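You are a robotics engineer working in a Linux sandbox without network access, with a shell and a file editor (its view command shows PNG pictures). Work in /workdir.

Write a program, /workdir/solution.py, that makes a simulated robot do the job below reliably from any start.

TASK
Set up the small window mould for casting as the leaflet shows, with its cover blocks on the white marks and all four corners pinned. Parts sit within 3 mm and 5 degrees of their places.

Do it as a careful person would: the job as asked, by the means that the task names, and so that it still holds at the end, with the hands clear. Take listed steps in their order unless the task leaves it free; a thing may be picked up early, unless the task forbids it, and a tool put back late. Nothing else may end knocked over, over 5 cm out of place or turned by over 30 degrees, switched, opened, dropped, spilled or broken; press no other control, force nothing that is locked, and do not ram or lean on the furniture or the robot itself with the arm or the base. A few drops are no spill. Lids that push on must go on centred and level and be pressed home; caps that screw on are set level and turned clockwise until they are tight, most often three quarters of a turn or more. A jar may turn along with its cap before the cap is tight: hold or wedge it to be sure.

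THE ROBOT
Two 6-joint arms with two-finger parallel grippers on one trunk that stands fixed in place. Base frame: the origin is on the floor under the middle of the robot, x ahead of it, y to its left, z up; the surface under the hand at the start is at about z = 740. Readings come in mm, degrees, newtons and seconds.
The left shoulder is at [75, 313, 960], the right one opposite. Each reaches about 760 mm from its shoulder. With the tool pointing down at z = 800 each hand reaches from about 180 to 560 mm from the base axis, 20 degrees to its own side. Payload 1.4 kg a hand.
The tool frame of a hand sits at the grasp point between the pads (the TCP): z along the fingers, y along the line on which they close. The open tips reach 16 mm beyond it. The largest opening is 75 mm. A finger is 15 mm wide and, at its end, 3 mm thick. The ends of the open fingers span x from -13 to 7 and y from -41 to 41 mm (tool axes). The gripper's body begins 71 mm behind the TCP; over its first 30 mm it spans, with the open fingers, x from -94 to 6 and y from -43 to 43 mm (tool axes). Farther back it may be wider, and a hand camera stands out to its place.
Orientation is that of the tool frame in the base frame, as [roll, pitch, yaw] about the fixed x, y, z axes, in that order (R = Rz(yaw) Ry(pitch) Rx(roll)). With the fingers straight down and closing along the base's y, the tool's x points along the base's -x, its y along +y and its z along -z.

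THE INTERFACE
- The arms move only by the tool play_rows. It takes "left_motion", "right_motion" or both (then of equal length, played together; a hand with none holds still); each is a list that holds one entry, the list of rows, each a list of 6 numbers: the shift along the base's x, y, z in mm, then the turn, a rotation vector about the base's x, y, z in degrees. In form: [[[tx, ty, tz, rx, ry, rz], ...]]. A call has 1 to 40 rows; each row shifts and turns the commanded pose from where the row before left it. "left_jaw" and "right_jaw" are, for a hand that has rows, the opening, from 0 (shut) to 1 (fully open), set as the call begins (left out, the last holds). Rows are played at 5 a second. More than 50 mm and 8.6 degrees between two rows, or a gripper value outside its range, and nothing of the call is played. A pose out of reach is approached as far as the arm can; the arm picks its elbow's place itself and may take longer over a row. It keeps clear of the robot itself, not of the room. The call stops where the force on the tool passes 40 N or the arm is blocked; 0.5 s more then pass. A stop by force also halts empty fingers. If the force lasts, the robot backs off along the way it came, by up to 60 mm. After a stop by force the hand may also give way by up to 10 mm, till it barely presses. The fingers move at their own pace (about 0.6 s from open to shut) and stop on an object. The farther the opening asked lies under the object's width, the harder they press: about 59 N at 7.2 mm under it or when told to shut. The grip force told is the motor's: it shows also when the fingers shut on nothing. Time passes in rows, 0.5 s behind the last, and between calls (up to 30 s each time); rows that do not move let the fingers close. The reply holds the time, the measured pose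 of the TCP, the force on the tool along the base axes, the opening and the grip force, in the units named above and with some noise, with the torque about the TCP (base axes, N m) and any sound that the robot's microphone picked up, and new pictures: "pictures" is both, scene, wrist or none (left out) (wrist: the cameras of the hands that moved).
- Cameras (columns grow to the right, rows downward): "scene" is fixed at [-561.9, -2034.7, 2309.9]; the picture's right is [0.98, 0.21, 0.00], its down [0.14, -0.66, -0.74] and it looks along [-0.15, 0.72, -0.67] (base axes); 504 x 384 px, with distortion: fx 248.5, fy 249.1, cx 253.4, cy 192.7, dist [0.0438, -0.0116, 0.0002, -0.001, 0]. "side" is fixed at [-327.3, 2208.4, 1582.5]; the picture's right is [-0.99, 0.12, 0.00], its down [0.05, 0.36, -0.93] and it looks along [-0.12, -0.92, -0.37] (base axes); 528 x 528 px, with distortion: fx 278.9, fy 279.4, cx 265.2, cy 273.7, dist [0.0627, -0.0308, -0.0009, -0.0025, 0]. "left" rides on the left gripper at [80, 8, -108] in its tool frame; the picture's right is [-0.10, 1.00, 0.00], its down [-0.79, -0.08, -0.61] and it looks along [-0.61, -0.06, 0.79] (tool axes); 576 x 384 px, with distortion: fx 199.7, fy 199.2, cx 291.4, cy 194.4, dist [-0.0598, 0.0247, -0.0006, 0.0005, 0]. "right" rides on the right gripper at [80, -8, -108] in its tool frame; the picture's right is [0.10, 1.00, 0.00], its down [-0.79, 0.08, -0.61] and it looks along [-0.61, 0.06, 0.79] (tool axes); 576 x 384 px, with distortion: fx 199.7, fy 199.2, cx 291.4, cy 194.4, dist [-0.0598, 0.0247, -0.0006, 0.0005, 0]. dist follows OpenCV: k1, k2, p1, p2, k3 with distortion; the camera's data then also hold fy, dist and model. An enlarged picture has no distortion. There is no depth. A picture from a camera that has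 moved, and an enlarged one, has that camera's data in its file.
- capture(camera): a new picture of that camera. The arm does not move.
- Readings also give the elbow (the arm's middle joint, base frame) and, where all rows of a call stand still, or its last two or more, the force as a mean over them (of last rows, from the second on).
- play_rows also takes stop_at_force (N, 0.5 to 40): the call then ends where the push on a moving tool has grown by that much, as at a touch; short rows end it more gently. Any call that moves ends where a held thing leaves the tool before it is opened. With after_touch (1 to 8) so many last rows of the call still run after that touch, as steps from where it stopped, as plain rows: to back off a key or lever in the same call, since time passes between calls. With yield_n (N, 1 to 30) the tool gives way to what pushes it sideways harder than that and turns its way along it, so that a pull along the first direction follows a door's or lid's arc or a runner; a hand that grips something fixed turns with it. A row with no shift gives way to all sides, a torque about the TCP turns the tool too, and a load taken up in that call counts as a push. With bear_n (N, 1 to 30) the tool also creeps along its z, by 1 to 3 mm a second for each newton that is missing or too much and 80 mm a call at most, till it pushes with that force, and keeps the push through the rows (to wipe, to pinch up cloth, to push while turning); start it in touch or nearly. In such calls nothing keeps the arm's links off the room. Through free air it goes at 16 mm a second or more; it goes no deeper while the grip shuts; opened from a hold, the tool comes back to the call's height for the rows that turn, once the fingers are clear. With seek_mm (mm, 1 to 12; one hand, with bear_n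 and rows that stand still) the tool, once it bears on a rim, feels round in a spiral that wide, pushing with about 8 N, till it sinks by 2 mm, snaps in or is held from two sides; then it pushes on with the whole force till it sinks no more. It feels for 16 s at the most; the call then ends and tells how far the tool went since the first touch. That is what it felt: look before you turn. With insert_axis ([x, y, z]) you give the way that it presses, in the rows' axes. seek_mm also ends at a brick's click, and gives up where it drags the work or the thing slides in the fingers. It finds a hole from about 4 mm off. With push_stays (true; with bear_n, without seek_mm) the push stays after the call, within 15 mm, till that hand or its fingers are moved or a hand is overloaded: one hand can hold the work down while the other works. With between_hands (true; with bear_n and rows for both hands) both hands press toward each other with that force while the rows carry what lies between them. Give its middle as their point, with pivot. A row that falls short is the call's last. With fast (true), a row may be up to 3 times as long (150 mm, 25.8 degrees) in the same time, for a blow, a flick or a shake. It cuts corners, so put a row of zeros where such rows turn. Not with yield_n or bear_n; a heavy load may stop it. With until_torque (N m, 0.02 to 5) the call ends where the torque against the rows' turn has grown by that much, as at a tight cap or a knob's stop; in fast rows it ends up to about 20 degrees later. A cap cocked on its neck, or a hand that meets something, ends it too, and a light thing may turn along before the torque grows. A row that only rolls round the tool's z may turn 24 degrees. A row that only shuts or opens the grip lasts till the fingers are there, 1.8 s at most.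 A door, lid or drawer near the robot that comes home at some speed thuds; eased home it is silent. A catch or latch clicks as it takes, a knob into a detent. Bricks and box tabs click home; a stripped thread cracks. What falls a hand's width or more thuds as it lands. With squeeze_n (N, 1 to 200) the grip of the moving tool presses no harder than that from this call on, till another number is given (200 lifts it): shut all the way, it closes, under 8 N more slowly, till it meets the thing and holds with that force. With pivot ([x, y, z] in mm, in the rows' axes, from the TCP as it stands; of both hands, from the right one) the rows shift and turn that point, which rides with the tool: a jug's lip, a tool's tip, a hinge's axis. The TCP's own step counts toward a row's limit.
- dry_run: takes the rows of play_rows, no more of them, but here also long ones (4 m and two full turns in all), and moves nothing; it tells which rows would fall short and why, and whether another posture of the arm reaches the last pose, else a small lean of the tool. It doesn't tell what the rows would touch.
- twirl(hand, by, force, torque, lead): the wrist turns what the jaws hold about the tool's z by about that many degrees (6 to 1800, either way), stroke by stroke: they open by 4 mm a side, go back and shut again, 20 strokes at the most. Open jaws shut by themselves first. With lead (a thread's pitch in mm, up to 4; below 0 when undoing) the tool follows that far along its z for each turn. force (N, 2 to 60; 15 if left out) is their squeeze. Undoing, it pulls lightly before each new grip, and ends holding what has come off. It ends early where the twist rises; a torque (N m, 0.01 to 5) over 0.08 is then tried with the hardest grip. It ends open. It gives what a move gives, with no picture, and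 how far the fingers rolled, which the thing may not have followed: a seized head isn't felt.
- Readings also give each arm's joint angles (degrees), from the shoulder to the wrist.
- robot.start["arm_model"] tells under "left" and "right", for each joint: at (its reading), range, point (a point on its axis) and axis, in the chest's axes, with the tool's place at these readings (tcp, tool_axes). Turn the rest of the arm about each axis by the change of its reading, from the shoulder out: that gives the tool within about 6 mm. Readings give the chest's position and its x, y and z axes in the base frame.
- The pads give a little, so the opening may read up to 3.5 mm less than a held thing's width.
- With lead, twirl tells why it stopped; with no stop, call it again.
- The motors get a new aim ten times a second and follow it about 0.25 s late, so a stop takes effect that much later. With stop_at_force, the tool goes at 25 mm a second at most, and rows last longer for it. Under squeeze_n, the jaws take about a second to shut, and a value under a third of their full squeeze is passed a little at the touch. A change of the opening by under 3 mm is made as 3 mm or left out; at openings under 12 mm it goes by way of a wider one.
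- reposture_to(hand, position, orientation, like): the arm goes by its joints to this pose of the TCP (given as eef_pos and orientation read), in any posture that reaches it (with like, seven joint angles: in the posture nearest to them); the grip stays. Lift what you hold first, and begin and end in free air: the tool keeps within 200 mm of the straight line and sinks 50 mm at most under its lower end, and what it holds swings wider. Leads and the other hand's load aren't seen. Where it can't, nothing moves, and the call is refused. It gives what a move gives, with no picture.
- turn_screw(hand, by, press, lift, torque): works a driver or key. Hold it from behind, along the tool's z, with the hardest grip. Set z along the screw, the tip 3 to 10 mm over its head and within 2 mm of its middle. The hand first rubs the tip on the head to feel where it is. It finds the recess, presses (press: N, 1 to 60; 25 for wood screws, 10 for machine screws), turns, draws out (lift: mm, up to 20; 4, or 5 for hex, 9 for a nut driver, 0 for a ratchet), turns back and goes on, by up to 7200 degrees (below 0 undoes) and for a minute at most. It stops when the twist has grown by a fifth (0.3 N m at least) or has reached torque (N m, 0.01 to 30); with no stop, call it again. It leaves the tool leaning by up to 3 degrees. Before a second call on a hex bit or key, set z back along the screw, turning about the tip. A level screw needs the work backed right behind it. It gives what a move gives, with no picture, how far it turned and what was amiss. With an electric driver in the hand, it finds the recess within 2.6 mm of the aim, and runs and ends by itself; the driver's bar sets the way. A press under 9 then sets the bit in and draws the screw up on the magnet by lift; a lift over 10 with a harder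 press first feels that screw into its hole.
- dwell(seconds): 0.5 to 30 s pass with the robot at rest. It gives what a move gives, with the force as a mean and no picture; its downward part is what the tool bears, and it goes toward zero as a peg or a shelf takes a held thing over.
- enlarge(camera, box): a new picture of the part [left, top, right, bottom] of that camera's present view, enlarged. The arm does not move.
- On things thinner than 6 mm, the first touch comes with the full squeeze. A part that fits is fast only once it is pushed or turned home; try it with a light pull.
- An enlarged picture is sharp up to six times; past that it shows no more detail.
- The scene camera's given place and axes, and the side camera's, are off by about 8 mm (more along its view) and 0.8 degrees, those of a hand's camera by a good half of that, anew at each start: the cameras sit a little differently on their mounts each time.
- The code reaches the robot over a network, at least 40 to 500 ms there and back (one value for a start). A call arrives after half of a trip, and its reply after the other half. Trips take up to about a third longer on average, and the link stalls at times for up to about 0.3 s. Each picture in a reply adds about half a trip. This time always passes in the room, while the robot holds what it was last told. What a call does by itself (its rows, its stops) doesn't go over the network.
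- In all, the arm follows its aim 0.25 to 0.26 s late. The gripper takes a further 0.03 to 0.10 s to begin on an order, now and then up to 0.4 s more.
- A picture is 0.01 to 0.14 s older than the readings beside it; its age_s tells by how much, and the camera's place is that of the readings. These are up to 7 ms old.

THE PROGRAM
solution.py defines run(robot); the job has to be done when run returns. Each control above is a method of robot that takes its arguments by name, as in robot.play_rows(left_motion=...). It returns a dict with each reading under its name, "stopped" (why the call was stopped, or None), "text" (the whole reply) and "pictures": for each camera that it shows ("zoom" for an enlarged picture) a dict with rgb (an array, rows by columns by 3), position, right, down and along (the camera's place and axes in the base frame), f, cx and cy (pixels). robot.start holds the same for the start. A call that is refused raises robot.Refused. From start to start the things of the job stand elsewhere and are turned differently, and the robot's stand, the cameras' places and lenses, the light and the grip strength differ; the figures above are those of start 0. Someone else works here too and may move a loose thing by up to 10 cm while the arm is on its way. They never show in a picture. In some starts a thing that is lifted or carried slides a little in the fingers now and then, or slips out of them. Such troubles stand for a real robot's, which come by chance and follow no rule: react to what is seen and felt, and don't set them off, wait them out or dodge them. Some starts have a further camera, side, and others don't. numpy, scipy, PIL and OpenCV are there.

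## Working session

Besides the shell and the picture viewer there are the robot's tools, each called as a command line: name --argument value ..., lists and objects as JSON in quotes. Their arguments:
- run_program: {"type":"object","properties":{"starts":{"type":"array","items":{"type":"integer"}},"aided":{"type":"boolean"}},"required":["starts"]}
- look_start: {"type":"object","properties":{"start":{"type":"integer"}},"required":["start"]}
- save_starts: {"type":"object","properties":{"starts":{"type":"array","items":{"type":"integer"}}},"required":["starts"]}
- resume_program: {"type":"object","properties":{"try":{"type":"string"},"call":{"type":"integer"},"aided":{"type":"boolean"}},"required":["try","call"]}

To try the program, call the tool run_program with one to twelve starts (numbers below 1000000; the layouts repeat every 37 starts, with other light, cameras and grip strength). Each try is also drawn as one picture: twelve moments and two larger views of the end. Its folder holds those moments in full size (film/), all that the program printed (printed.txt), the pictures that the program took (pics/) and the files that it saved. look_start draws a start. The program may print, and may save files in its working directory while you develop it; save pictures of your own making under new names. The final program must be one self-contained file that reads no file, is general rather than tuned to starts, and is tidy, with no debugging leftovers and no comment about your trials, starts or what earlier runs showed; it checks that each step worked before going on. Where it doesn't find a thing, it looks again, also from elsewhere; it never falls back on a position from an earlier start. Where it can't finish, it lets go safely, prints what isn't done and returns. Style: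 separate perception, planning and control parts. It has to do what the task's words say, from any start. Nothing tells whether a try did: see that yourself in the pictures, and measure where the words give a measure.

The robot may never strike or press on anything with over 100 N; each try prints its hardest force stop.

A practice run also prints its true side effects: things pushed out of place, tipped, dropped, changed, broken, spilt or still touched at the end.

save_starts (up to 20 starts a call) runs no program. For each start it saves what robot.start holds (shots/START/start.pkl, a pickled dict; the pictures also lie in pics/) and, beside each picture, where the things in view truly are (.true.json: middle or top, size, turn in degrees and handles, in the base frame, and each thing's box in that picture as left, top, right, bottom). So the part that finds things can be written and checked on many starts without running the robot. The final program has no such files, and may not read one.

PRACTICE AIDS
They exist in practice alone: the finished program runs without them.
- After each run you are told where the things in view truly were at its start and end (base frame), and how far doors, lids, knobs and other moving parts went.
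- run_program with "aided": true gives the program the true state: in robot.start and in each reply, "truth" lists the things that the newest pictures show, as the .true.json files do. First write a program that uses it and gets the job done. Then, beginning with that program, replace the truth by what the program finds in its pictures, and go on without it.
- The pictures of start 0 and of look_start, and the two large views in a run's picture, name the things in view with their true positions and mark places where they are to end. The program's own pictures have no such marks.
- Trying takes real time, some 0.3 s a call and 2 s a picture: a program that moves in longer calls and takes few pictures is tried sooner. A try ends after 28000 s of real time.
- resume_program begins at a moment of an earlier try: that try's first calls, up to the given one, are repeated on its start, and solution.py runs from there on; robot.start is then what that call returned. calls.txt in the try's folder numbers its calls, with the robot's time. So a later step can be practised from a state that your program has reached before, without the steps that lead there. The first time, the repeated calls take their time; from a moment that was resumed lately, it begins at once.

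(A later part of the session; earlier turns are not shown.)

```bash
cd /workdir && cat src/i_plan.py
```

```text
# ============================================================================ planning: grasps and moves

Move = collections.namedtuple('Move', 'risk hand thing grasp start end entry goal onward', defaults=[None])
Move.__doc__ = """A hand takes a thing from pose start to pose end, which it first meets at the height `entry`.

If there is an onward Move, the end is in the air and the other hand takes over there.
"""
Stand = collections.namedtuple('Stand', 'pose entry goal risks symmetry')
Stand.__doc__ = """A pose in which a thing is or could be, and for each hand and grasp its risk and the symmetry to use."""

LEAD = 35.0         # the empty hand comes and goes this far along its fingers
HOVER = 12.0        # a held thing is measured this high above where it first meets the mould
MOVE_RISK = 3.0     # what any move counts, on the scale of the risks below
TIP_CORNERS = np.array([(6, 0, 15.5, 1), (-6.5, 0, 15.5, 1)])
HAND_CORNERS = np.array([(x, y, z, 1) for x, wide, z in ((-94, 43, -68), (102, 10, -113)) for y in (wide, -wide)])


def clears(kind, grasp):
    """Whether the open hand stays clear of the thing itself."""
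    balls = hand_balls(grasp.width + JAW_PLAY)
    return (kind.shape.distance(carry(grasp.tool, balls[:, :3])) - balls[:, 3]).min() > 2


@functools.cache
def usable_grasps(kind):
    return [grasp for grasp in kind.grasps if clears(kind, grasp)]


def tip_heights(tools, widths):
    """The height of the lowest corner of the open fingertips."""
    return (tools[..., 2, :] @ TIP_CORNERS.T).min(-1) - np.abs(tools[..., 2, 1]) * (widths / 2 + 2.5)


def tool_risks(hand, room, kg, tools, widths, rise, slop=0.0):
    """The risk of bringing the hand to each tool pose, opened for the width, and lifting a load from there.

    A fingertip may just brush the table, and other things by `slop` mm.
    Without a room, this is a quick and hopeful estimate from the arm's reach.
    """
    lowest = np.minimum(tip_heights(tools, widths) + 2, (tools[:, 2] @ HAND_CORNERS.T).min(1)) - TABLE
    index, risks = np.flatnonzero((tools[:, 2, 2] < -0.35) & (lowest > 1)), np.full(len(tools), np.inf)
    tools, widths, tight = tools[index], widths[index], np.exp(-lowest[index] / 1.8)
    spare = slack(backward(hand.side, inv(hand.model.stand) @ tools) - hand.model.x[6:12]) + 1
    for poses in (tools, tools @ shift(z=-LEAD), moved(tools, rise * Z)) if room else ():
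        for width in np.unique(widths):
            some = np.flatnonzero((spare > 1.5) & (tight < 0.65) & (widths == width))
            if len(some):
                qs = hand.model.joints(poses[some])
                sag = gravity_torques(qs, [(5, kg, FLANGE[:3, 3])]) / hand.STIFFNESS
                spare[some] = np.minimum.reduce([spare[some], slack(qs), slack(qs - sag) + 1])
                balls = hand_balls(width + JAW_PLAY)
                gaps = room.gaps(poses[some], balls, cap=12, floor=False) + slop
                tight[some] += np.exp(-np.maximum(np.minimum(gaps, body_gaps(hand.side, qs - sag, balls, 12)), 0) / 1.8)
    risk = 4 * tight + 3 * np.exp(-np.maximum(spare, 0) / 3) + 1 + tools[:, 2, 2]
    risks[index] = np.where((spare > 1.5) & (tight < 0.65), risk, np.inf)
    return risks


def nips(thing, hand, room, slop, count=20):
    """The best rough grasps of a small thing where it lies: askew, with tilted jaws, or by its near edge."""
    kind, grasps, tools = thing.kind, [], []
    corners, middle = carry(thing.pose, kind.painted.corners), carry(thing.pose, kind.middle)
    heading = np.degrees(np.arctan2(*(middle - hand.model.shoulder_place)[1::-1]))
    for yaw, lean, spin, short in itertools.product((0, 9, -9, 20, -20, 40, -40, 65, -65, 90, -90), (0, 20, 38, 48, 53, 56, 58, 60, 62),
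                                                    (0, 15, -15, 30, -30, 42, -42, 55, -55), (0, 3, 6)):
        R = tool_turn(heading + yaw, lean) @ rot('z', spin)
        across = (corners - middle) @ R[:, 1]
        width = 2 * round(np.ptp(across) / 2)
        tool = frame(R, middle + R[:, 1] * (across.min() + across.max()) / 2) @ shift(0.5, 0, -12.5 - short)
        raised = max(corners[:, 2].min() - tip_heights(tool, width), 0)
        tools.append(shift(z=raised) @ tool)
        grasps.append(Grasp(inv(thing.pose) @ tools[-1], width, True, 3.5 + width / 10 + short / 2.5 + raised / 2 + 3 * abs(R[2, 1])))
    risks = tool_risks(hand, room, kind.kg, np.array(tools), np.array([grasp.width for grasp in grasps]), HOVER, slop)
    order = np.argsort(risks + [grasp.cost for grasp in grasps])[:np.isfinite(risks).sum()]
    return list(itertools.islice((grasps[i] for i in order if clears(kind, grasps[i])), count))


def free_places(kind, rest, room, is_bare, rng, count):
    """Random poses in which a thing could be set down to rest so, on the bench or on the mould's plate."""
    size = 40 * count
    places = np.c_[rng.uniform((-130 if kind.small else -190, -520), (370, 520), (size, 2)), np.zeros(size)]
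    yaws = np.where(rng.uniform(size=size) < 0.5, rng.uniform(0, 360, size), 90 * rng.integers(4, size=size))
    rest = shift(*-carry(rest, kind.centre)[:2]) @ rest
    poses = np.array([flat(*place, yaw) @ rest for place, yaw in zip(places, yaws)])
    feet = (poses[:, :2, :3] @ kind.outline.T + poses[:, :2, 3:]).transpose(0, 2, 1)
    on_plate = (np.abs(feet) < PLATE - 4).all((1, 2))
    poses[~on_plate, 2, 3] += TABLE
    free = room.gaps(moved(poses, 12 * Z), held_balls(kind, IDENTITY), cap=13) > 11.5
    return poses[free & (on_plate | (is_bare(feet).mean(1) > 0.8))][:count]


def entry_of(thing):
    """How far a thing has to rise to come clear of what it rests in."""
    if is_standing_pin(thing):
        return PIN.entry
    in_mould = any(norm(thing.centre - carry(goal, thing.kind.centre)) < 20 for goal in thing.kind.goals)
    return thing.kind.entry if in_mould else 6.0


def obstacle_over(thing, others, lowest):
    """One of the others that the thing would meet on rising straight up, from `lowest` mm above its pose on."""
    for rise, other in itertools.product(np.arange(lowest, entry_of(thing) + HOVER, 6), others):
        if other is not thing and other.centre[2] > thing.centre[2] + lowest - 25 * (lowest == 0):
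            least = 5 if lowest == 0 and other.goal is None else 0.5
            if distances_between(Thing(thing.kind, shift(z=rise) @ thing.pose), other).min() < least:
                return other
    return None


class Transport:
    """The ways in which the hands could take one thing from where it is to other Stands.

    Grasps like those of the shunned Moves count as riskier.
    """

    def __init__(self, scout, thing, shunned=(), slop=0, nipping=False, grasps=None):
        self.scout, self.thing, self.hands, self.slop = scout, thing, scout.hands, slop
        self.rooms = [scout.room(hand, thing, PARKED) for hand in self.hands]
        self.grasps = grasps or usable_grasps(thing.kind) + [
            grasp for hand, room in zip(self.hands, self.rooms) if nipping for grasp in nips(thing, hand, room, slop)]
        self.tools, self.widths, self.rough, costs = (np.array(column) for column in zip(*self.grasps))
        self.costs = np.tile(MOVE_RISK + costs, (2, 1))
        for move in (move for move in shunned if move.thing.kind is thing.kind):
            alike = norm(self.tools[:, :3, :3] - move.grasp.tool[:3, :3], axis=(1, 2)) < 0.3
            self.costs[self.hands.index(move.hand)] += 0.3 + 1.2 * alike
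        self.start = self.stand(thing.pose, entry_of(thing))

    @property
    def awkwardness(self):
        """The least risk of picking the thing up."""
        return (self.start.risks + self.costs).min() - MOVE_RISK

    def stand(self, pose, entry, goal=None, chosen=True, rooms=None):
        kind = self.thing.kind
        tools = pose @ kind.symmetries[:, None] @ self.tools
        risks = np.full((2, *tools.shape[:2]), np.inf)
        chosen = np.broadcast_to(chosen & ~(self.rough & (goal is not None)), self.costs.shape)
        for row, some, hand, room in zip(risks, chosen, self.hands, rooms or self.rooms):
            found = tool_risks(hand, room, kind.kg, tools[:, some].reshape(-1, 4, 4), np.tile(self.widths[some], len(tools)),
                               entry + HOVER, self.slop * (pose is self.thing.pose))
            row[:, some] = found.reshape(len(tools), -1)
        return Stand(pose, entry, goal, risks.min(1), risks.argmin(1))

    def move(self, start, end):
        """The least risky Move from Stand to Stand."""
        risks = start.risks + end.risks + self.costs
        h, g = np.unravel_index(np.argmin(risks), risks.shape)
        poses = (stand.pose @ self.thing.kind.symmetries[stand.symmetry[h, g]] for stand in (start, end))
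        return Move(risks[h, g], self.hands[h], self.thing, self.grasps[g], *poses, end.entry, end.goal)

    def by_way_of(self, spots, start, end, chosen, direct):
        """The first Move on the safest way from Stand to Stand, on which the thing may be set down at spots and taken anew.

        Spots are rated hopefully until they come to lie on the best way. Returns None if there is no way.
        """
        stands = [self.stand(*spot, chosen=chosen, rooms=(None, None)) for spot in spots] + [end]
        risks = np.array([stand.risks for stand in stands])
        toll = np.array([norm(pose[:2, 3]) / 400 + (entry == 0) for pose, entry in spots])
        unchecked, last = np.r_[np.ones(len(spots), bool), False], len(spots)
        for count in range(200 if spots else 0):
            left = np.r_[np.full(last, np.inf), 0]
            for _ in range(4):
                onward = (risks + left[:, None, None]).min(0) + self.costs
                left[:-1] = (risks[:-1] + onward).min((1, 2)) + toll + unchecked[:-1] * count / 8
            totals = (start.risks + self.costs + risks).min((1, 2)) + left
            chain = [np.argmin(totals if direct else totals[:-1])]
            if not np.isfinite(totals[chain[0]]):
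                return None
            while chain[-1] != last:
                chain.append(np.argmin((risks[chain[-1]] + self.costs + risks).min((1, 2)) + left))
            if not unchecked[chain].any():
                return self.move(start, stands[chain[0]])._replace(risk=totals[chain[0]])
            for k in (k for k in chain if unchecked[k]):
                stands[k] = self.stand(*spots[k], chosen=chosen)
                risks[k], unchecked[k] = stands[k].risks, False
        return None

    def roundabout(self, start, goal, direct=True, aside=False):
        """The first Move on a way to the goal that leads over other places, or None. `aside` keeps these off the plate."""
        kind, scout, end = self.thing.kind, self.scout, self.stand(goal, self.thing.kind.entry, goal)
        if np.isinf(start.risks.min() + end.risks.min()):
            return None
        spots = [(other, kind.entry) for other in scout.open_goals(kind) if other is not goal and kind.shape.endless and not aside]
        for rests, chosen in ((kind.rests[:1], np.isfinite(start.risks) | np.isfinite(end.risks)), (kind.rests, True)):
            for rest in rests:
                places = free_places(kind, rest, self.rooms[0], scout.is_bare, scout.rng, 500 // len(rests))
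                spots += [(pose, 0.0) for pose in places if not aside or (np.abs(pose[:2, 3]) > PLATE).any()]
            move = self.by_way_of(spots, start, end, chosen, direct and not aside)
            if move:
                return move
        return None

    def handover(self, goal):
        """A Move in which one hand lifts and turns a toppled thing, for the other to take it and stand it up; or None."""
        rng, kind, offers = self.scout.rng, self.thing.kind, []
        for place, yaw, roll in rng.uniform(((-90, -90, 140), (0, 0, 0), (20, 20, 20)), ((120, 90, 220), (360,) * 3, (70,) * 3), (600, 3, 3)):
            pose = frame(rot('z', yaw[0]) @ rot('x', roll[0]), place)
            air = self.stand(pose, 0.0, rooms=(None, None))
            giving, taking = (self.start.risks + air.risks + self.costs).min(1), (air.risks + self.costs)[:, ~self.rough].min(1)
            offers += [(giving[h] + taking[1 - h], h, pose) for h in (0, 1)]
        for risk, h, pose in sorted(offers, key=lambda offer: offer[0])[:12]:
            giver, gives = self.hands[h], (np.arange(2) == h)[:, None]
            lift = self.move(self.start, self.stand(pose, 0.0, chosen=gives))
            if np.isfinite(lift.risk):
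                beside = self.scout.room(self.hands[1 - h], self.thing, giver.model.joints(lift.end @ lift.grasp.tool))
                air = self.stand(pose, 0.0, chosen=~gives & ~self.rough, rooms=(beside, beside))
                onward = self.roundabout(air, goal, direct=False)
                if onward:
                    return lift._replace(onward=onward)
        return None


class Planner:
    """Chooses the next Move in the room that a Scout keeps."""

    def __init__(self, scout):
        self.scout, self.shunned = scout, []

    def next_move(self, kind, only=None):
        """A Move towards filling the goals of a kind, or None. What is in the way is taken away first.

        Only if nothing else helps may the fingers brush what lies beside the thing.
        """
        goals, loose = self.scout.open_goals(kind), [t for t in self.scout.all_of(kind) if t.goal is None]
        others = [t for t in self.scout.things if t.kind in STEPS and (t.goal is None or STEPS.index(t.kind) > STEPS.index(kind))]
        blocking = [t for t in (obstacle_over(Thing(kind, goal), others, 0) for goal in goals) if t]
        uncovered = [t for t in loose if obstacle_over(t, others, 3) is None]
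        due = [t for t in loose if t is only] or blocking or [t for t in loose if any(t.bound_for is goal for goal in goals)]
        thing = (due or uncovered or loose)[0]
        for _ in range(3):
            cover = obstacle_over(thing, others, 3)
            thing, due = (cover, [cover]) if cover else (thing, due)
        free = [goal for goal in goals if obstacle_over(Thing(kind, goal), [t for t in others if t is not thing], 0) is None]
        for slop in (0, 3, 7):
            if thing.kind is not kind or not free:
                move = self.detour(thing, thing.kind.goals[0] if thing.goal is None else thing.goal, slop, aside=True)
            else:
                move = (due and self.towards([thing], [goal for goal in free if goal is thing.bound_for], slop)
                        or due and self.towards([thing], free, slop) or self.towards(uncovered, free, slop))
            if move:
                return move
        return None

    def towards(self, things, goals, slop):
        """The next Move that one of the things makes towards one of the goals: the hardest goal first, if all can be filled."""
        easy, options = 2 * MOVE_RISK + 2, []
        for thing in things if goals else ():
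            ways = Transport(self.scout, thing, self.shunned, slop)
            options.append([(ways.move(ways.start, ways.stand(goal, thing.kind.entry, goal)), ways.awkwardness) for goal in goals])
        direct = [min(column, key=lambda option: (min(option[0].risk, easy), option[1]))[0] for column in zip(*options)]
        for move in sorted(direct, key=lambda move: move.risk * (1 if len(things) < len(goals) else -1)):
            best = move if move.risk <= easy else self.detour(move.thing, move.goal, slop)
            if best:
                move.thing.bound_for = move.goal
                return best
        return None

    def detour(self, thing, goal, slop, aside=False):
        """The first Move on any way to the goal, or None."""
        ways = Transport(self.scout, thing, self.shunned, slop)
        if thing.kind.small and not is_standing_pin(thing) and ways.awkwardness > 6:
            ways = Transport(self.scout, thing, self.shunned, slop, nipping=True)
        toppled = thing.kind in (LONG_WALL, SHORT_WALL) and lean_of(thing.pose) > 20
        return ways.roundabout(ways.start, goal, aside=aside) or (ways.handover(goal) if toppled else None)

    def retreat(self, hand, width, origin):
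        """A Move that rids the hand of what it holds, best at the pose `origin` if that is given; or None."""
        scout, thing, kind = self.scout, hand.held, hand.held.kind
        ways = Transport(scout, thing, grasps=[Grasp(inv(hand.grip), width, True, 0)])
        spots = [] if origin is None else [(-3, origin, entry_of(Thing(kind, origin)))]
        for rest in kind.lies:
            spots += [(0, pose, 0.0) for pose in free_places(kind, rest, ways.rooms[0], scout.is_bare, scout.rng, 150)]
        h, moves = scout.hands.index(hand), []
        chosen = (np.arange(2) == h)[:, None]
        hopes = [toll + ways.stand(pose, entry, None, chosen, (None, None)).risks.min() + norm(pose[:3, 3] - thing.centre) / 300
                 for toll, pose, entry in spots]
        for i in np.argsort(hopes)[:30]:
            _, pose, entry = spots[i]
            end = ways.stand(pose, entry, None, chosen)
            pose = pose @ kind.symmetries[end.symmetry[h, 0]]
            moves.append(Move(hopes[i] + end.risks.min(), hand, thing, ways.grasps[0], thing.pose, pose, entry, None))
        return min((move for move in moves if np.isfinite(move.risk)), key=lambda move: move.risk, default=None)


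def drift(thing, point):
    """How far, sideways, a part in the mould has a point of it from where its goal would have it."""
    return (carry(thing.pose @ inv(thing.goal), point) - point) * (1, 1, 0)


def way_in(move, things):
    """The poses through which a held thing goes down into its place, from the one at which it is measured.

    Long walls lean on their dowels from inside, which leaves the most room between them. A short wall
    has a millimetre to spare, so it dips one end in first and feels along to the long wall with it.
    """
    kind, end = move.thing.kind, move.end
    walls = {k: [t for t in things if t.kind is k and t.goal is not None] for k in (LONG_WALL, SHORT_WALL)}
    top = shift(z=move.entry + HOVER)
    if move.goal is None:
        return np.array([top @ end, end])
    if kind is LONG_WALL:
        return np.array([top @ end, shift(z=6) @ end, end @ shift(y=1.2)])
    if kind is SHORT_WALL:
        end = shift(*np.mean([drift(wall, end[:3, 3]) for wall in walls[LONG_WALL]], axis=0)) @ end
        dips = [(-3, 65, 3), (-3, 50, 3), (1.5, 50, 3), (2.5, 50, 3), (2, 44, 0.5), (0, 38, 0), (0, 0, 0)]
        return np.array([end @ frame(rot('y', tilt), (x, 0, z)) for x, z, tilt in dips])
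    if kind is PIN:
        wall = min(walls[SHORT_WALL], key=lambda wall: norm(wall.centre - end[:3, 3]))
        end = shift(*drift(wall, end[:3, 3])) @ end
    return np.array([top @ end, end])
```

```bash
cd /workdir && cat src/j_control.py src/l_job.py
```

```text
# ============================================================================ control: one hand

class Trouble(Exception):
    """A step did not go as planned."""


class Hand:
    """Moves one arm and takes its pictures. Poses are true ones in the world; q are joint readings.

    The joints stick, so slow moves carry a dither that is just strong enough to free them.
    """

    DITHER, DITHER_PER_TORQUE = np.array([0.55, 0.35, -0.62, 0.46, 0.5, 0.38]), np.array([0, 0.095, 0, 0, 0, 0])
    STIFFNESS = np.array([1.4, 1.4, 1.4, 0.17, 0.17, 0.17])
    FULL_OPENING = 75.0

    def __init__(self, robot, side):
        self.robot, self.side = robot, side
        self.held, self.grip, self.held_width, self.nudge, self.wood = None, None, 0.0, np.eye(4), []
        self._read(robot.start)
        self.model = ArmModel(side, inv(self.reading) @ camera_pose(robot.start['pictures'][side]))
        self.aim, self.bias, self.adrift = self.reading, np.zeros(6), True

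    def _read(self, reply):
        turn = Rotation.from_euler('xyz', reply[self.side + '_orientation'], degrees=True)
        self.reading = frame(turn.as_matrix(), reply[self.side + '_eef_pos'])
        self.q, self.opening = backward(self.side, self.reading), reply[self.side + '_opening']
        self.posture = [float(angle) for angle in reply[self.side + '_joint angles']]
        self._place_held()
        return reply

    def _call(self, control, **arguments):
        try:
            return self._read(getattr(self.robot, control)(**arguments))
        except self.robot.Refused as refusal:
            self.aim, self.adrift = self.reading, True
            raise Trouble(f'the {self.side} arm refused: {refusal}') from None

    def _place_held(self):
        if self.held:
            self.held.pose = self.tool @ self.grip

    @property
    def weight(self):
        return 9.81 * self.held.kind.kg if self.held else 0.0

    def load(self, q, push=0.0):
        """The joint torques from what is held, while it or else the fingertips bear down on something with `push` N."""
        force = self.weight - np.asarray(push, float)[..., None]
        if not force.any():
            return np.zeros(q.shape)
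        place = FLANGE @ sided(self.side, self.grip @ shift(*self.held.kind.centre) if self.held else shift(z=15))
        return force * gravity_torques(q, [(5, 1 / 9.81, place[:3, 3])])

    def tools(self, q, push=0.0):
        """Tool poses for joint readings; nudge is what the last picture added to the arm's model."""
        return self.nudge @ self.model.tool(q, self.load(q, push))

    @property
    def tool(self):
        return self.tools(self.q)

    def believe(self, camera):
        """Takes the camera to be at this pose, for as long as the hand stays near."""
        self.nudge = camera @ inv(self.tool @ self.model.seat) @ self.nudge
        self._place_held()

    def joints(self, poses, push=0.0):
        poses = inv(self.nudge) @ poses
        qs = self.model.joints(poses)
        load = self.load(qs, push)
        return self.model.joints(poses, load) if load.any() else qs

    def _play(self, aims):
        """Sends the arm through joint aims, one row each, or several where a step is too long for a row."""
        rows = []
        for pose in forward(self.side, aims):
            for part in way(self.aim, pose, pace=34) if norm(step(self.aim, pose) * (1, 1, 1, 6, 6, 6)) > 48 else [pose]:
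                row = step(self.aim, part).round(1)
                self.aim = stepped(self.aim, row)
                rows.append(row.tolist())
        for first in range(0, len(rows), 40):
            reply = self._call('play_rows', **{self.side + '_motion': [rows[first:first + 40]]})
            stopped = reply['stopped'] or ('out of reach' in reply['text'] and 'it does not get any farther')
            if stopped or (self.held and not self.still_holds()):
                self.aim, self.bias, self.adrift = self.reading, np.zeros(6), True
                raise Trouble(f'the {self.side} arm stopped: ' + (stopped or 'its fingers are empty'))

    def _aims(self, qs, push=0.0):
        return qs + self.bias - self.load(qs, push) / self.STIFFNESS

    def _dithered(self, aims, strength, rest):
        """The aims, with `rest` more rows at the last, shaken by a dither that dies away at the end."""
        aims = np.vstack([aims, np.tile(aims[-1], (rest, 1))])
        strength = np.r_[strength * np.ones(len(aims) - rest), np.linspace(1.2, 0.8, rest - 2), 0.45, 0]
        torques = np.abs(gravity_torques(aims, LINK_MASSES) + self.load(aims))
        beat = (-1.0) ** np.arange(len(aims)) * strength
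        return aims + beat[:, None] * (self.DITHER + self.DITHER_PER_TORQUE * torques)

    def resync(self):
        """Gives the arm, in free air, an absolute pose to hold, so that later rows add up from a known place."""
        aim = forward(self.side, self._aims(self.q))
        place, turn = aim[:3, 3].round(1), Rotation.from_matrix(aim[:3, :3]).as_euler('xyz', degrees=True).round(1)
        self._call('reposture_to', hand=self.side, position=place.tolist(), orientation=turn.tolist(), like=self.posture)
        self.aim, self.adrift = frame(Rotation.from_euler('xyz', turn, degrees=True).as_matrix(), place), False

    def travel(self, qs, gaps, rest=3):
        """Follows a route, the slower the less room there is."""
        aims = np.vstack([backward(self.side, self.aim), self._aims(qs[1:])])
        sizes = stride(forward(self.side, aims), aims) + 1e-3
        pace = np.interp(np.minimum(gaps[1:], gaps[:-1]), (8, 15, 25), (4, 8, 22 if self.held else 32))
        way = np.cumsum(sizes) - sizes / 2
        pace = np.minimum(pace, 7 + 0.4 * np.minimum(way, sizes.sum() - way))
        pace = (pace + 0.4 * np.abs(way[:, None] - way)).min(1)
        clock = np.r_[0, np.cumsum(sizes / pace)]
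        ticks = np.linspace(0, clock[-1], int(clock[-1]) + 2)[1:]
        rows = np.stack([np.interp(ticks, clock, column) for column in aims.T], 1)
        self._play(self._dithered(rows, np.interp(np.interp(ticks, clock[1:], pace), (8, 12), (1.1, 0)), rest))

    def glide(self, poses, push=0.0, rest=8, dither=1.2):
        """A slow move with one row for each pose."""
        qs = self.joints(poses, push)
        if slack(qs).min() < 0.5:
            raise Trouble(f'a pose is out of the {self.side} arm\'s reach')
        self._play(self._dithered(self._aims(qs, push), dither, rest))

    def settle(self, pose, tolerance=0.9, tries=5):
        """Comes to rest at a pose close by, in free air. Returns what is left of the way there."""
        for attempt in range(tries):
            self.glide(pose[None], rest=13)
            self.bias = np.clip(self.bias + (self.joints(pose) - self.q) * (0.8 if attempt == 0 else 0.5), -1.5, 1.5)
            miss = step(self.tool, pose)
            if norm(miss[:3] * (1, 1, 0.6)) < tolerance and norm(miss[3:]) < tolerance / 2:
                break
        return miss

    def _stand_still(self, **options):
        return self._call('play_rows', **{self.side + '_motion': [[[0.0] * 6] * 2]}, **options)

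    def set_jaw(self, width, squeeze=200):
        self._stand_still(squeeze_n=squeeze, **{self.side + '_jaw': min(width / self.FULL_OPENING, 1.0)})

    def close_on(self, thing, grasp):
        """Shuts the fingers. Tells whether they stand as they would on the thing, which then counts as held."""
        self.set_jaw(0, thing.kind.squeeze)
        if max(grasp.width * (0.55 if grasp.rough else 1) - 3.8, 1.0) < self.opening < grasp.width + 1.5 + 3 * grasp.rough:
            self.held, self.grip, self.held_width = thing, inv(grasp.tool), self.opening
            self._place_held()
        return self.held is not None

    def still_holds(self):
        return self.opening > 0.4 * self.held_width

    def shoot(self, focus=()):
        """A Shot from here, with an enlarged picture of each group of points in focus."""
        pictures = [self._stand_still(pictures='wrist')['pictures'][self.side]]
        camera, view = self.tool @ self.model.seat, View(pictures[0])
        size = np.array([view.width, view.height])
        for points in focus:
            local = carry(inv(camera), points)
            pixels = view.project(local[view.shows(local)])
            if len(pixels):
                half = size / 2 * max(((np.ptp(pixels, axis=0) + 30) / size).max(), 0.22)
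                middle = np.clip((pixels.min(0) + pixels.max(0)) / 2, half, size - half)
                if half[0] < 0.36 * size[0]:
                    corners = np.r_[middle - half, middle + half].round().astype(int).tolist()
                    pictures.append(self.robot.enlarge(camera=self.side, box=corners)['pictures']['zoom'])
        return Shot(pictures, camera, self.model.camera_spread(self.q), self.model.seat, self.opening)


# ============================================================================ the job: moving the parts

def is_slanting(tool):
    """Whether the hand's camera looks so flatly along the bench that it can't tell how far away a thing is."""
    return tool[2, 2] * 0.8 - tool[2, 0] * 0.6 > -0.4


def turn_towards(direction):
    return rot('z', np.degrees(np.arctan2(direction[1], direction[0])))


class Worker(Scout):
    """Carries out Moves, and measures by sight before, during and after each."""

    def __init__(self, robot):
        super().__init__(robot)
        self.move = None

    def inspect(self, hand, thing):
        """Looks closely at a thing; at both ends of a long one, to learn where it lies along its length and which way round."""
        self.take_turn(hand)
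        cov = spread_of((3, 3, 0.3, 0.3, 0.3, 6 if thing.kind.small else 2))
        self.sight(self.look_at(hand, thing), thing, cov, None if thing.kind.small else rival_poses(thing, (0, -12, 12, -25, 25)))

    def widest_jaw(self, hand, thing, tool, width):
        """The widest useful opening with which the fingers come to and go from this pose."""
        room, near = self.room(hand, thing), np.array([tool @ shift(z=-lead) for lead in (0, LEAD / 2, LEAD)])
        gaps = {jaw: room.gaps(near, hand_balls(jaw)).min() for jaw in width + JAW_PLAY + np.array([0, 4, 9])}
        return max(jaw for jaw, gap in gaps.items() if gap > min(gaps[width + JAW_PLAY], 5) - 0.5)

    def approach(self, move, ready):
        """Takes the hand to the pose `ready`, measures the thing from there and returns the tool's pose on it."""
        hand, thing = move.hand, move.thing
        self.go(hand, hand.joints(ready))
        hand.settle(ready, tries=1)
        shot = self.look(hand, thing.features if thing.kind.small else ())
        if thing.kind.small:
            cov = spread_of((0.8 if is_slanting(ready) else 3, 3, 0.3, 0.3, 0.3, 8), turn_towards(thing.centre - shot.camera[:3, 3]))
        else:
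            cov = spread_of((1, 3, 0.3, 0.3, 0.3, 1), rot('z', yaw_of(thing.pose)))
        self.sight(shot, thing, cov)
        hand.believe(shot.camera)
        return thing.pose @ move.grasp.tool

    def pick(self, move):
        hand, thing, grasp = move.hand, move.thing, move.grasp
        jaw = self.widest_jaw(hand, thing, move.start @ grasp.tool, grasp.width)
        hand.set_jaw(jaw)
        tool = self.approach(move, move.start @ grasp.tool @ shift(z=-LEAD))
        hand.settle(tool @ shift(z=-0.7 * LEAD), tolerance=1.5, tries=2)
        hand.glide(way(tool @ shift(z=-0.7 * LEAD), tool))
        rise = entry_of(thing) + HOVER
        if not hand.close_on(thing, grasp):
            self.let_go(hand, jaw)
            raise Missing(thing)
        if self.other(hand).held:
            return self.take_over(hand, tool)
        lift = np.array([tool] * 3 + list(way(tool, shift(z=rise) @ tool)))
        hand.glide(lift, hand.weight * np.maximum(1 - np.arange(1, len(lift) + 1) / 4, 0), rest=4)

    def take_over(self, hand, tool):
        """Shifts the weight of what both hands hold to this one, and takes the other away."""
        giver = self.other(hand)
        last, shares = giver.tool, np.linspace(0, hand.weight, 5)
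        hand.glide(np.array([tool] * 5), shares[::-1], rest=3)
        giver.glide(np.array([last] * 5), shares, rest=3)
        self.let_go(giver, giver.opening + 2 * JAW_PLAY)
        self.park(giver)

    def sight_held(self, shot, hand, cov, starts=None):
        """Measures what the hand holds, which may have slid or turned between the pads. Returns None if that fails."""
        thing = hand.held
        with contextlib.suppress(Missing):
            return self.sight(shot, thing, cov, starts, least=0.75)
        with contextlib.suppress(Missing):
            return self.sight(shot, thing, 2 * cov, slipped_poses(thing, hand.tool) if thing.kind.small else starts, least=0.58)

    def size_up(self, hand, slack):
        """Measures how the held thing sits in the fingers, with the other camera too if the hand's own is not enough.

        slack scales how far it may have slid.
        """
        thing, other = hand.held, self.other(hand)
        shot = self.look(hand, thing.features if thing.kind.small else ())
        if thing.kind.shape.endless:
            return
        A, camera_cov, shot.cov = adjoint(shift(*-thing.centre) @ shot.camera), shot.cov, np.zeros((6, 6))
        prior = slack ** 2 * spread_of((1.3, 0.6, 1.6, 1, 2, 1) if thing.kind.small else (4, 1, 3, 1.5, 4, 1.5), hand.tool[:3, :3])
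        own = self.sight_held(shot, hand, prior)
        cov = (prior if own is None else own) + A @ camera_cov @ A.T
        if doubt(cov) > 0.9 + 0.5 * thing.kind.small or slack > 1.5 or norm(step(hand.tool @ hand.grip, thing.pose)) > 6:
            hand.grip = inv(hand.tool) @ thing.pose
            shot, cov = self.look_at(other, thing, cov, (300, 430), 70), 1.5 * cov + spread_of([0.5 * slack] * 6)
            others = self.sight_held(shot, hand, cov, rival_poses(thing, (0, -8, 8), turned=False))
            self.park(other)
            if others is None and own is None:
                raise Trouble(f'a {thing.kind.name} sits wrongly in the fingers')
        hand.grip = inv(hand.tool) @ thing.pose

    def arrive(self, hand, pose):
        self.go(hand, hand.joints(pose))
        if norm(hand.settle(pose, tolerance=1.5, tries=2)[:3]) > 16:
            hand.adrift = True
            raise Trouble(f'something holds up the {hand.side} hand')

    def lookout(self, hand, hover):
        """A tool pose, if possible `hover` itself, from which nothing hides a small held thing from the hand's camera."""
        back, kind = -hover[:3, 2], hand.held.kind
        poses = np.array([hover] + [moved(hover, unit(heading) * length) for length in (20, 40, 65) for heading in (Z, Z + back, back)])
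        free = (slack(hand.joints(poses)) > 3) & (self.room(hand).gaps(poses, self.balls(hand)) > 8)
        for pose in [hover, *poses[free]] if kind.small else ():
            eye, points = carry(pose, hand.model.seat[:3, 3]), carry(pose @ hand.grip, kind.outline)
            if not any(t.kind.shape.hides(carry(inv(t.pose), eye), carry(inv(t.pose), points), 3).any()
                       for t in self.things if t is not hand.held):
                return pose
        return hover

    def tools_for(self, hand, poses):
        """The tool poses that take the held thing through these poses, ending higher if the fingers would touch down first."""
        tools, room, balls = poses @ inv(hand.grip), self.room(hand), hand_balls(hand.opening)
        for rise in np.arange(0, 15 if hand.held.kind is PIN else 5):
            ends = np.array([tools[0], shift(z=rise) @ tools[-1]])
            if room.gaps(ends, balls).min() > -0.5 and slack(hand.joints(ends)).min() > 0.5:
                return np.array([*tools[:-1], ends[1]])
        raise Trouble(f'a {hand.held.kind.name} has slid too far in the fingers')

    def put(self, move):
        """Sets the held thing down. A part that has to be pressed home is let go only once it is seated."""
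        hand, thing, kind = move.hand, move.thing, move.thing.kind
        poses, press = way_in(move, self.things), kind.press if move.goal is not None else min(kind.press, 1)
        for attempt in range(4):
            hover = lookout = poses[0] @ inv(hand.grip)
            if move.goal is not None:
                lookout = self.lookout(hand, hover)
                self.arrive(hand, lookout)
                self.size_up(hand, 1 + 0.6 * attempt)
            tools = poses @ inv(hand.grip) if move.goal is None else self.tools_for(hand, poses)
            if move.goal is None or lookout is not hover:
                self.arrive(hand, tools[0])
                self.look(hand)
            hand.settle(tools[0], tries=3)
            seated = self.thread(hand, tools[-1], poses[-1]) if kind is PIN and move.goal is not None else self.lower(hand, tools, press)
            if seated or move.goal is None or (attempt and not press):
                break
            hand.glide(way(hand.tool, tools[0]), rest=4)
        else:
            raise Trouble(f'a {kind.name} does not go into its place')
        thing.pose = poses[-1]
        self.let_go(hand, self.widest_jaw(hand, thing, tools[-1], move.grasp.width))

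    def thread(self, hand, last, seated):
        """Dips the point of a held pin lightly into its hole and, if it went in, presses it on to the tool pose `last`.

        Tells whether the pin is then about as deep as its pose `seated`.
        """
        above, dipped = (shift(z=PIN.entry + height) @ seated @ inv(hand.grip) for height in (5, -12))
        hand.settle(above, tolerance=0.8, tries=3)
        hand.glide(way(above, dipped, pace=1.5), rest=7)
        if hand.tool[2, 3] > dipped[2, 3] + 7:
            return False
        home = any(self.lower(hand, np.array([hand.tool, last]), press) for press in (PIN.press, 2.5 * PIN.press))
        return home or hand.tool[2, 3] < last[2, 3] + 7

    def lower(self, hand, tools, press):
        """Takes the held thing down through the tool poses. Tells whether it got there."""
        if not press:
            hand.glide(way(*tools[:-1], shift(z=1) @ tools[-1]), rest=3)
            bias = hand.bias
            seated = hand.settle(shift(z=1) @ tools[-1], tries=4)[2] > -2.5
            hand.bias = hand.bias if seated else bias
            return seated
        hand.glide(way(*tools, pace=2), rest=6)
        hand.glide(np.array([tools[-1]] * 6), np.linspace(0, hand.weight + press, 6))
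        seated = hand.tools(hand.q, hand.weight + press)[2, 3] < tools[-1][2, 3] + 2.5
        hand.glide(np.array([tools[-1]] * 4), np.linspace(hand.weight + press, hand.weight * seated, 4), rest=3)
        return seated

    def let_go(self, hand, jaw):
        hand.held = None
        hand.set_jaw(jaw)
        poses = way(hand.tool, hand.tool @ shift(z=-LEAD), pace=3.5)
        hand.glide(poses, rest=4, dither=np.linspace(0.3, 1.2, len(poses)))

    def check(self, hand, thing, rise, close_by=False):
        """Measures a thing where it should rest; it may stand higher by about `rise`."""
        cov = spread_of((2.5, 2.5, rise, 0.7, 0.7, 5) if thing.kind.small else (2.5, 2.5, rise, rise / 2, rise / 2, 0.7))
        if thing.kind.small and close_by:
            with contextlib.suppress(Missing):
                cov = self.sight(self.look(hand, thing.features), thing, cov, least=0.7)
        for _ in range(2):
            if doubt(cov) > 0.9:
                cov = self.sight(self.look_at(hand, thing, cov), thing, cov, least=0.6 if thing.kind.small else 0.45)

    def carry_out(self, move):
        thing = move.thing
        self.take_turn(move.hand)
        thing.pose, thing.goal, self.move = move.start, None, move
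        self.pick(move)
        if move.onward:
            self.go(move.hand, move.hand.joints(move.end @ inv(move.hand.grip)))
            move.hand.settle(move.end @ inv(move.hand.grip), tolerance=1.5, tries=3)
            self.size_up(move.hand, 1)
            move = move.onward
            self.pick(move._replace(start=thing.pose))
            self.move = move._replace(start=move.end)
        self.put(move)
        if move.grasp.rough and thing.kind.small:
            self.identify(thing)
        else:
            self.check(move.hand, thing, 1.5 if move.entry and not thing.kind.shape.endless else 0.3, close_by=True)


class Job(Worker):
    """Builds up the mould in the leaflet's order, and sets right what goes wrong on the way."""

    MOST_SETBACKS = 18

    def __init__(self, robot):
        super().__init__(robot)
        self.planner, self.lost, self.doubtful = Planner(self), [], []
        self.setbacks = collections.Counter()

    def due_kind(self):
        return next((kind for kind in STEPS if self.open_goals(kind)), None)

    def lose(self, thing):
        if thing in self.things and not any(hand.held is thing for hand in self.hands):
            self.things.remove(thing)
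            self.lost.append(thing)
            self.phantoms.append(thing)

    def doubt_around(self, place, reach):
        """Notes the loosely seated parts that something at this place may have shifted."""
        self.doubtful += [t for t in self.things if t.goal is not None and not t.kind.press and t not in self.doubtful
                          and norm(carry(t.pose, t.kind.outline)[:, :2] - place[:2], axis=1).min() < reach]

    def judge(self, thing, goal, strict):
        """Books the thing as in its place if it is near enough, else as bound for it."""
        distance, angle = thing.misfit(goal)
        good = distance < (2.0 if strict else 2.7) and angle < (3.0 if strict else 4.2)
        if thing.kind is PIN:
            good = distance < 5 and angle < 8 and thing.pose[2, 3] < goal[2, 3] + (2.5 if strict else 3.5)
        thing.goal, thing.bound_for = goal if good else None, goal
        return good

    def back_off(self, hand):
        """Takes a hand that was stopped a little way into the open, and takes up its position anew."""
        balls, tool, room = self.balls(hand), hand.tool, self.room(hand)
        ways = [way(tool, shift(*25 * heading) @ tool) for heading in (Z, -tool[:3, 2], unit(Z + X), unit(Z - X), unit(Z + Y), unit(Z - Y), X)]
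        ways = [poses for poses in ways if slack(hand.joints(poses)).min() > 0.5]
        if ways:
            hand.glide(max(ways, key=lambda poses: room.gaps(poses, balls, cap=10).sum()), rest=3)
        hand.resync()

    def free_hands(self):
        """Brings both hands, empty, into free air. What a hand still holds is set down, best where it came from."""
        for hand in self.hands:
            if hand.held and not hand.still_holds():
                thing, hand.held = hand.held, None
                self.lose(thing)
                self.doubt_around(thing.centre, thing.kind.radius + 60)
            if hand.adrift:
                self.doubt_around(hand.tool[:3, 3], 60)
                self.back_off(hand)
        for hand in sorted((hand for hand in self.hands if hand.held), key=lambda hand: hand is self.move.hand):
            if self.other(hand).held:
                self.let_go(hand, hand.opening + 2 * JAW_PLAY)
                continue
            self.take_turn(hand)
            origin, self.move = self.move.start, self.move._replace(start=None)
            move = self.planner.retreat(hand, self.move.grasp.width, origin)
            if move is None:
                raise Trouble(f'there is no place for the {hand.held.kind.name} in the {hand.side} hand')
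            self.put(move)
            self.identify(move.thing)

    def book_finds(self):
        """Books the loose parts of the due kind that turn out to be in an open place."""
        kind = self.due_kind()
        for thing in (thing for thing in self.all_of(kind) if thing.goal is None):
            goal = min(self.open_goals(kind), key=lambda goal: thing.misfit(goal)[0])
            if thing.misfit(goal)[0] < 5 and thing.bound_for is None:
                self.judge(thing, goal, strict=True)

    def review(self):
        """Looks for what is lost, and again at what may have shifted."""
        while self.lost:
            self.search_near(self.lost.pop())
            self.book_finds()
        while self.doubtful:
            thing = self.doubtful.pop()
            if thing.goal is not None and thing in self.things:
                hand = self.nearest_hands(thing.centre)[0]
                self.take_turn(hand)
                self.check(hand, thing, 0.3)
                self.judge(thing, thing.goal, strict=False)

    def advance(self, kind):
        """Makes one move towards filling the goals of this kind."""
        loose = [thing for thing in self.all_of(kind) if thing.goal is None]
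        if not loose:
            self.setbacks[kind] += 3
            if not self.recover(self.survey({}, True), kind):
                self.phantoms.clear()
            return self.book_finds()
        move = self.planner.next_move(kind)
        if move and (not move.thing.kind.small or is_slanting(move.start @ move.grasp.tool)):
            self.inspect(move.hand, move.thing)
            move = self.planner.next_move(kind, move.thing)
        if move is None:
            self.setbacks[kind] += 2
            for thing in loose:
                self.lose(thing)
            raise Trouble(f'no {kind.name} can be taken to its place')
        self.carry_out(move)
        if move.goal is not None and not self.judge(move.thing, move.goal, strict=self.setbacks[kind] < 2):
            raise Trouble(f'a {kind.name} is off its place')
        if move.thing.kind is ROD:
            self.doubt_around(move.thing.centre, 100)

    def work(self):
        """Goes on until all is done or one step has had too many setbacks."""
        for _ in range(120):
            try:
                self.free_hands()
                self.review()
                self.move = None
                if self.due_kind() is None:
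                    return
                self.advance(self.due_kind())
            except Trouble as trouble:
                print(trouble)
                self.setbacks[self.due_kind()] += 1
                if isinstance(trouble, Missing):
                    self.lose(trouble.thing)
                if self.move:
                    self.planner.shunned.append(self.move)
            if self.setbacks[self.due_kind()] > self.MOST_SETBACKS:
                return

    def leave(self):
        """Lets go of what is still held, as low as it can be put, and takes the hands clear."""
        with contextlib.suppress(Trouble):
            self.free_hands()
        for hand in self.hands:
            with contextlib.suppress(Trouble):
                if hand.held:
                    self.lower(hand, np.array([hand.tool, shift(z=TABLE - carry(hand.held.pose, hand.held.kind.outline)[:, 2].min()) @ hand.tool]), 1)
                    self.let_go(hand, hand.opening + 2 * JAW_PLAY)
        for hand in self.hands:
            with contextlib.suppress(Trouble):
                self.park(hand)


def finish(job):
    job.work()
    job.leave()
    for kind in STEPS:
        if job.open_goals(kind):
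            print(f'Not done: {len(job.open_goals(kind))} of {len(kind.goals)} x {kind.name}')


def run(robot):
    job = Job(robot)
    try:
        job.start_up()
    except Trouble as trouble:
        print(f'Not done: nothing is set up, as {trouble}')
        job.leave()
    else:
        finish(job)
```

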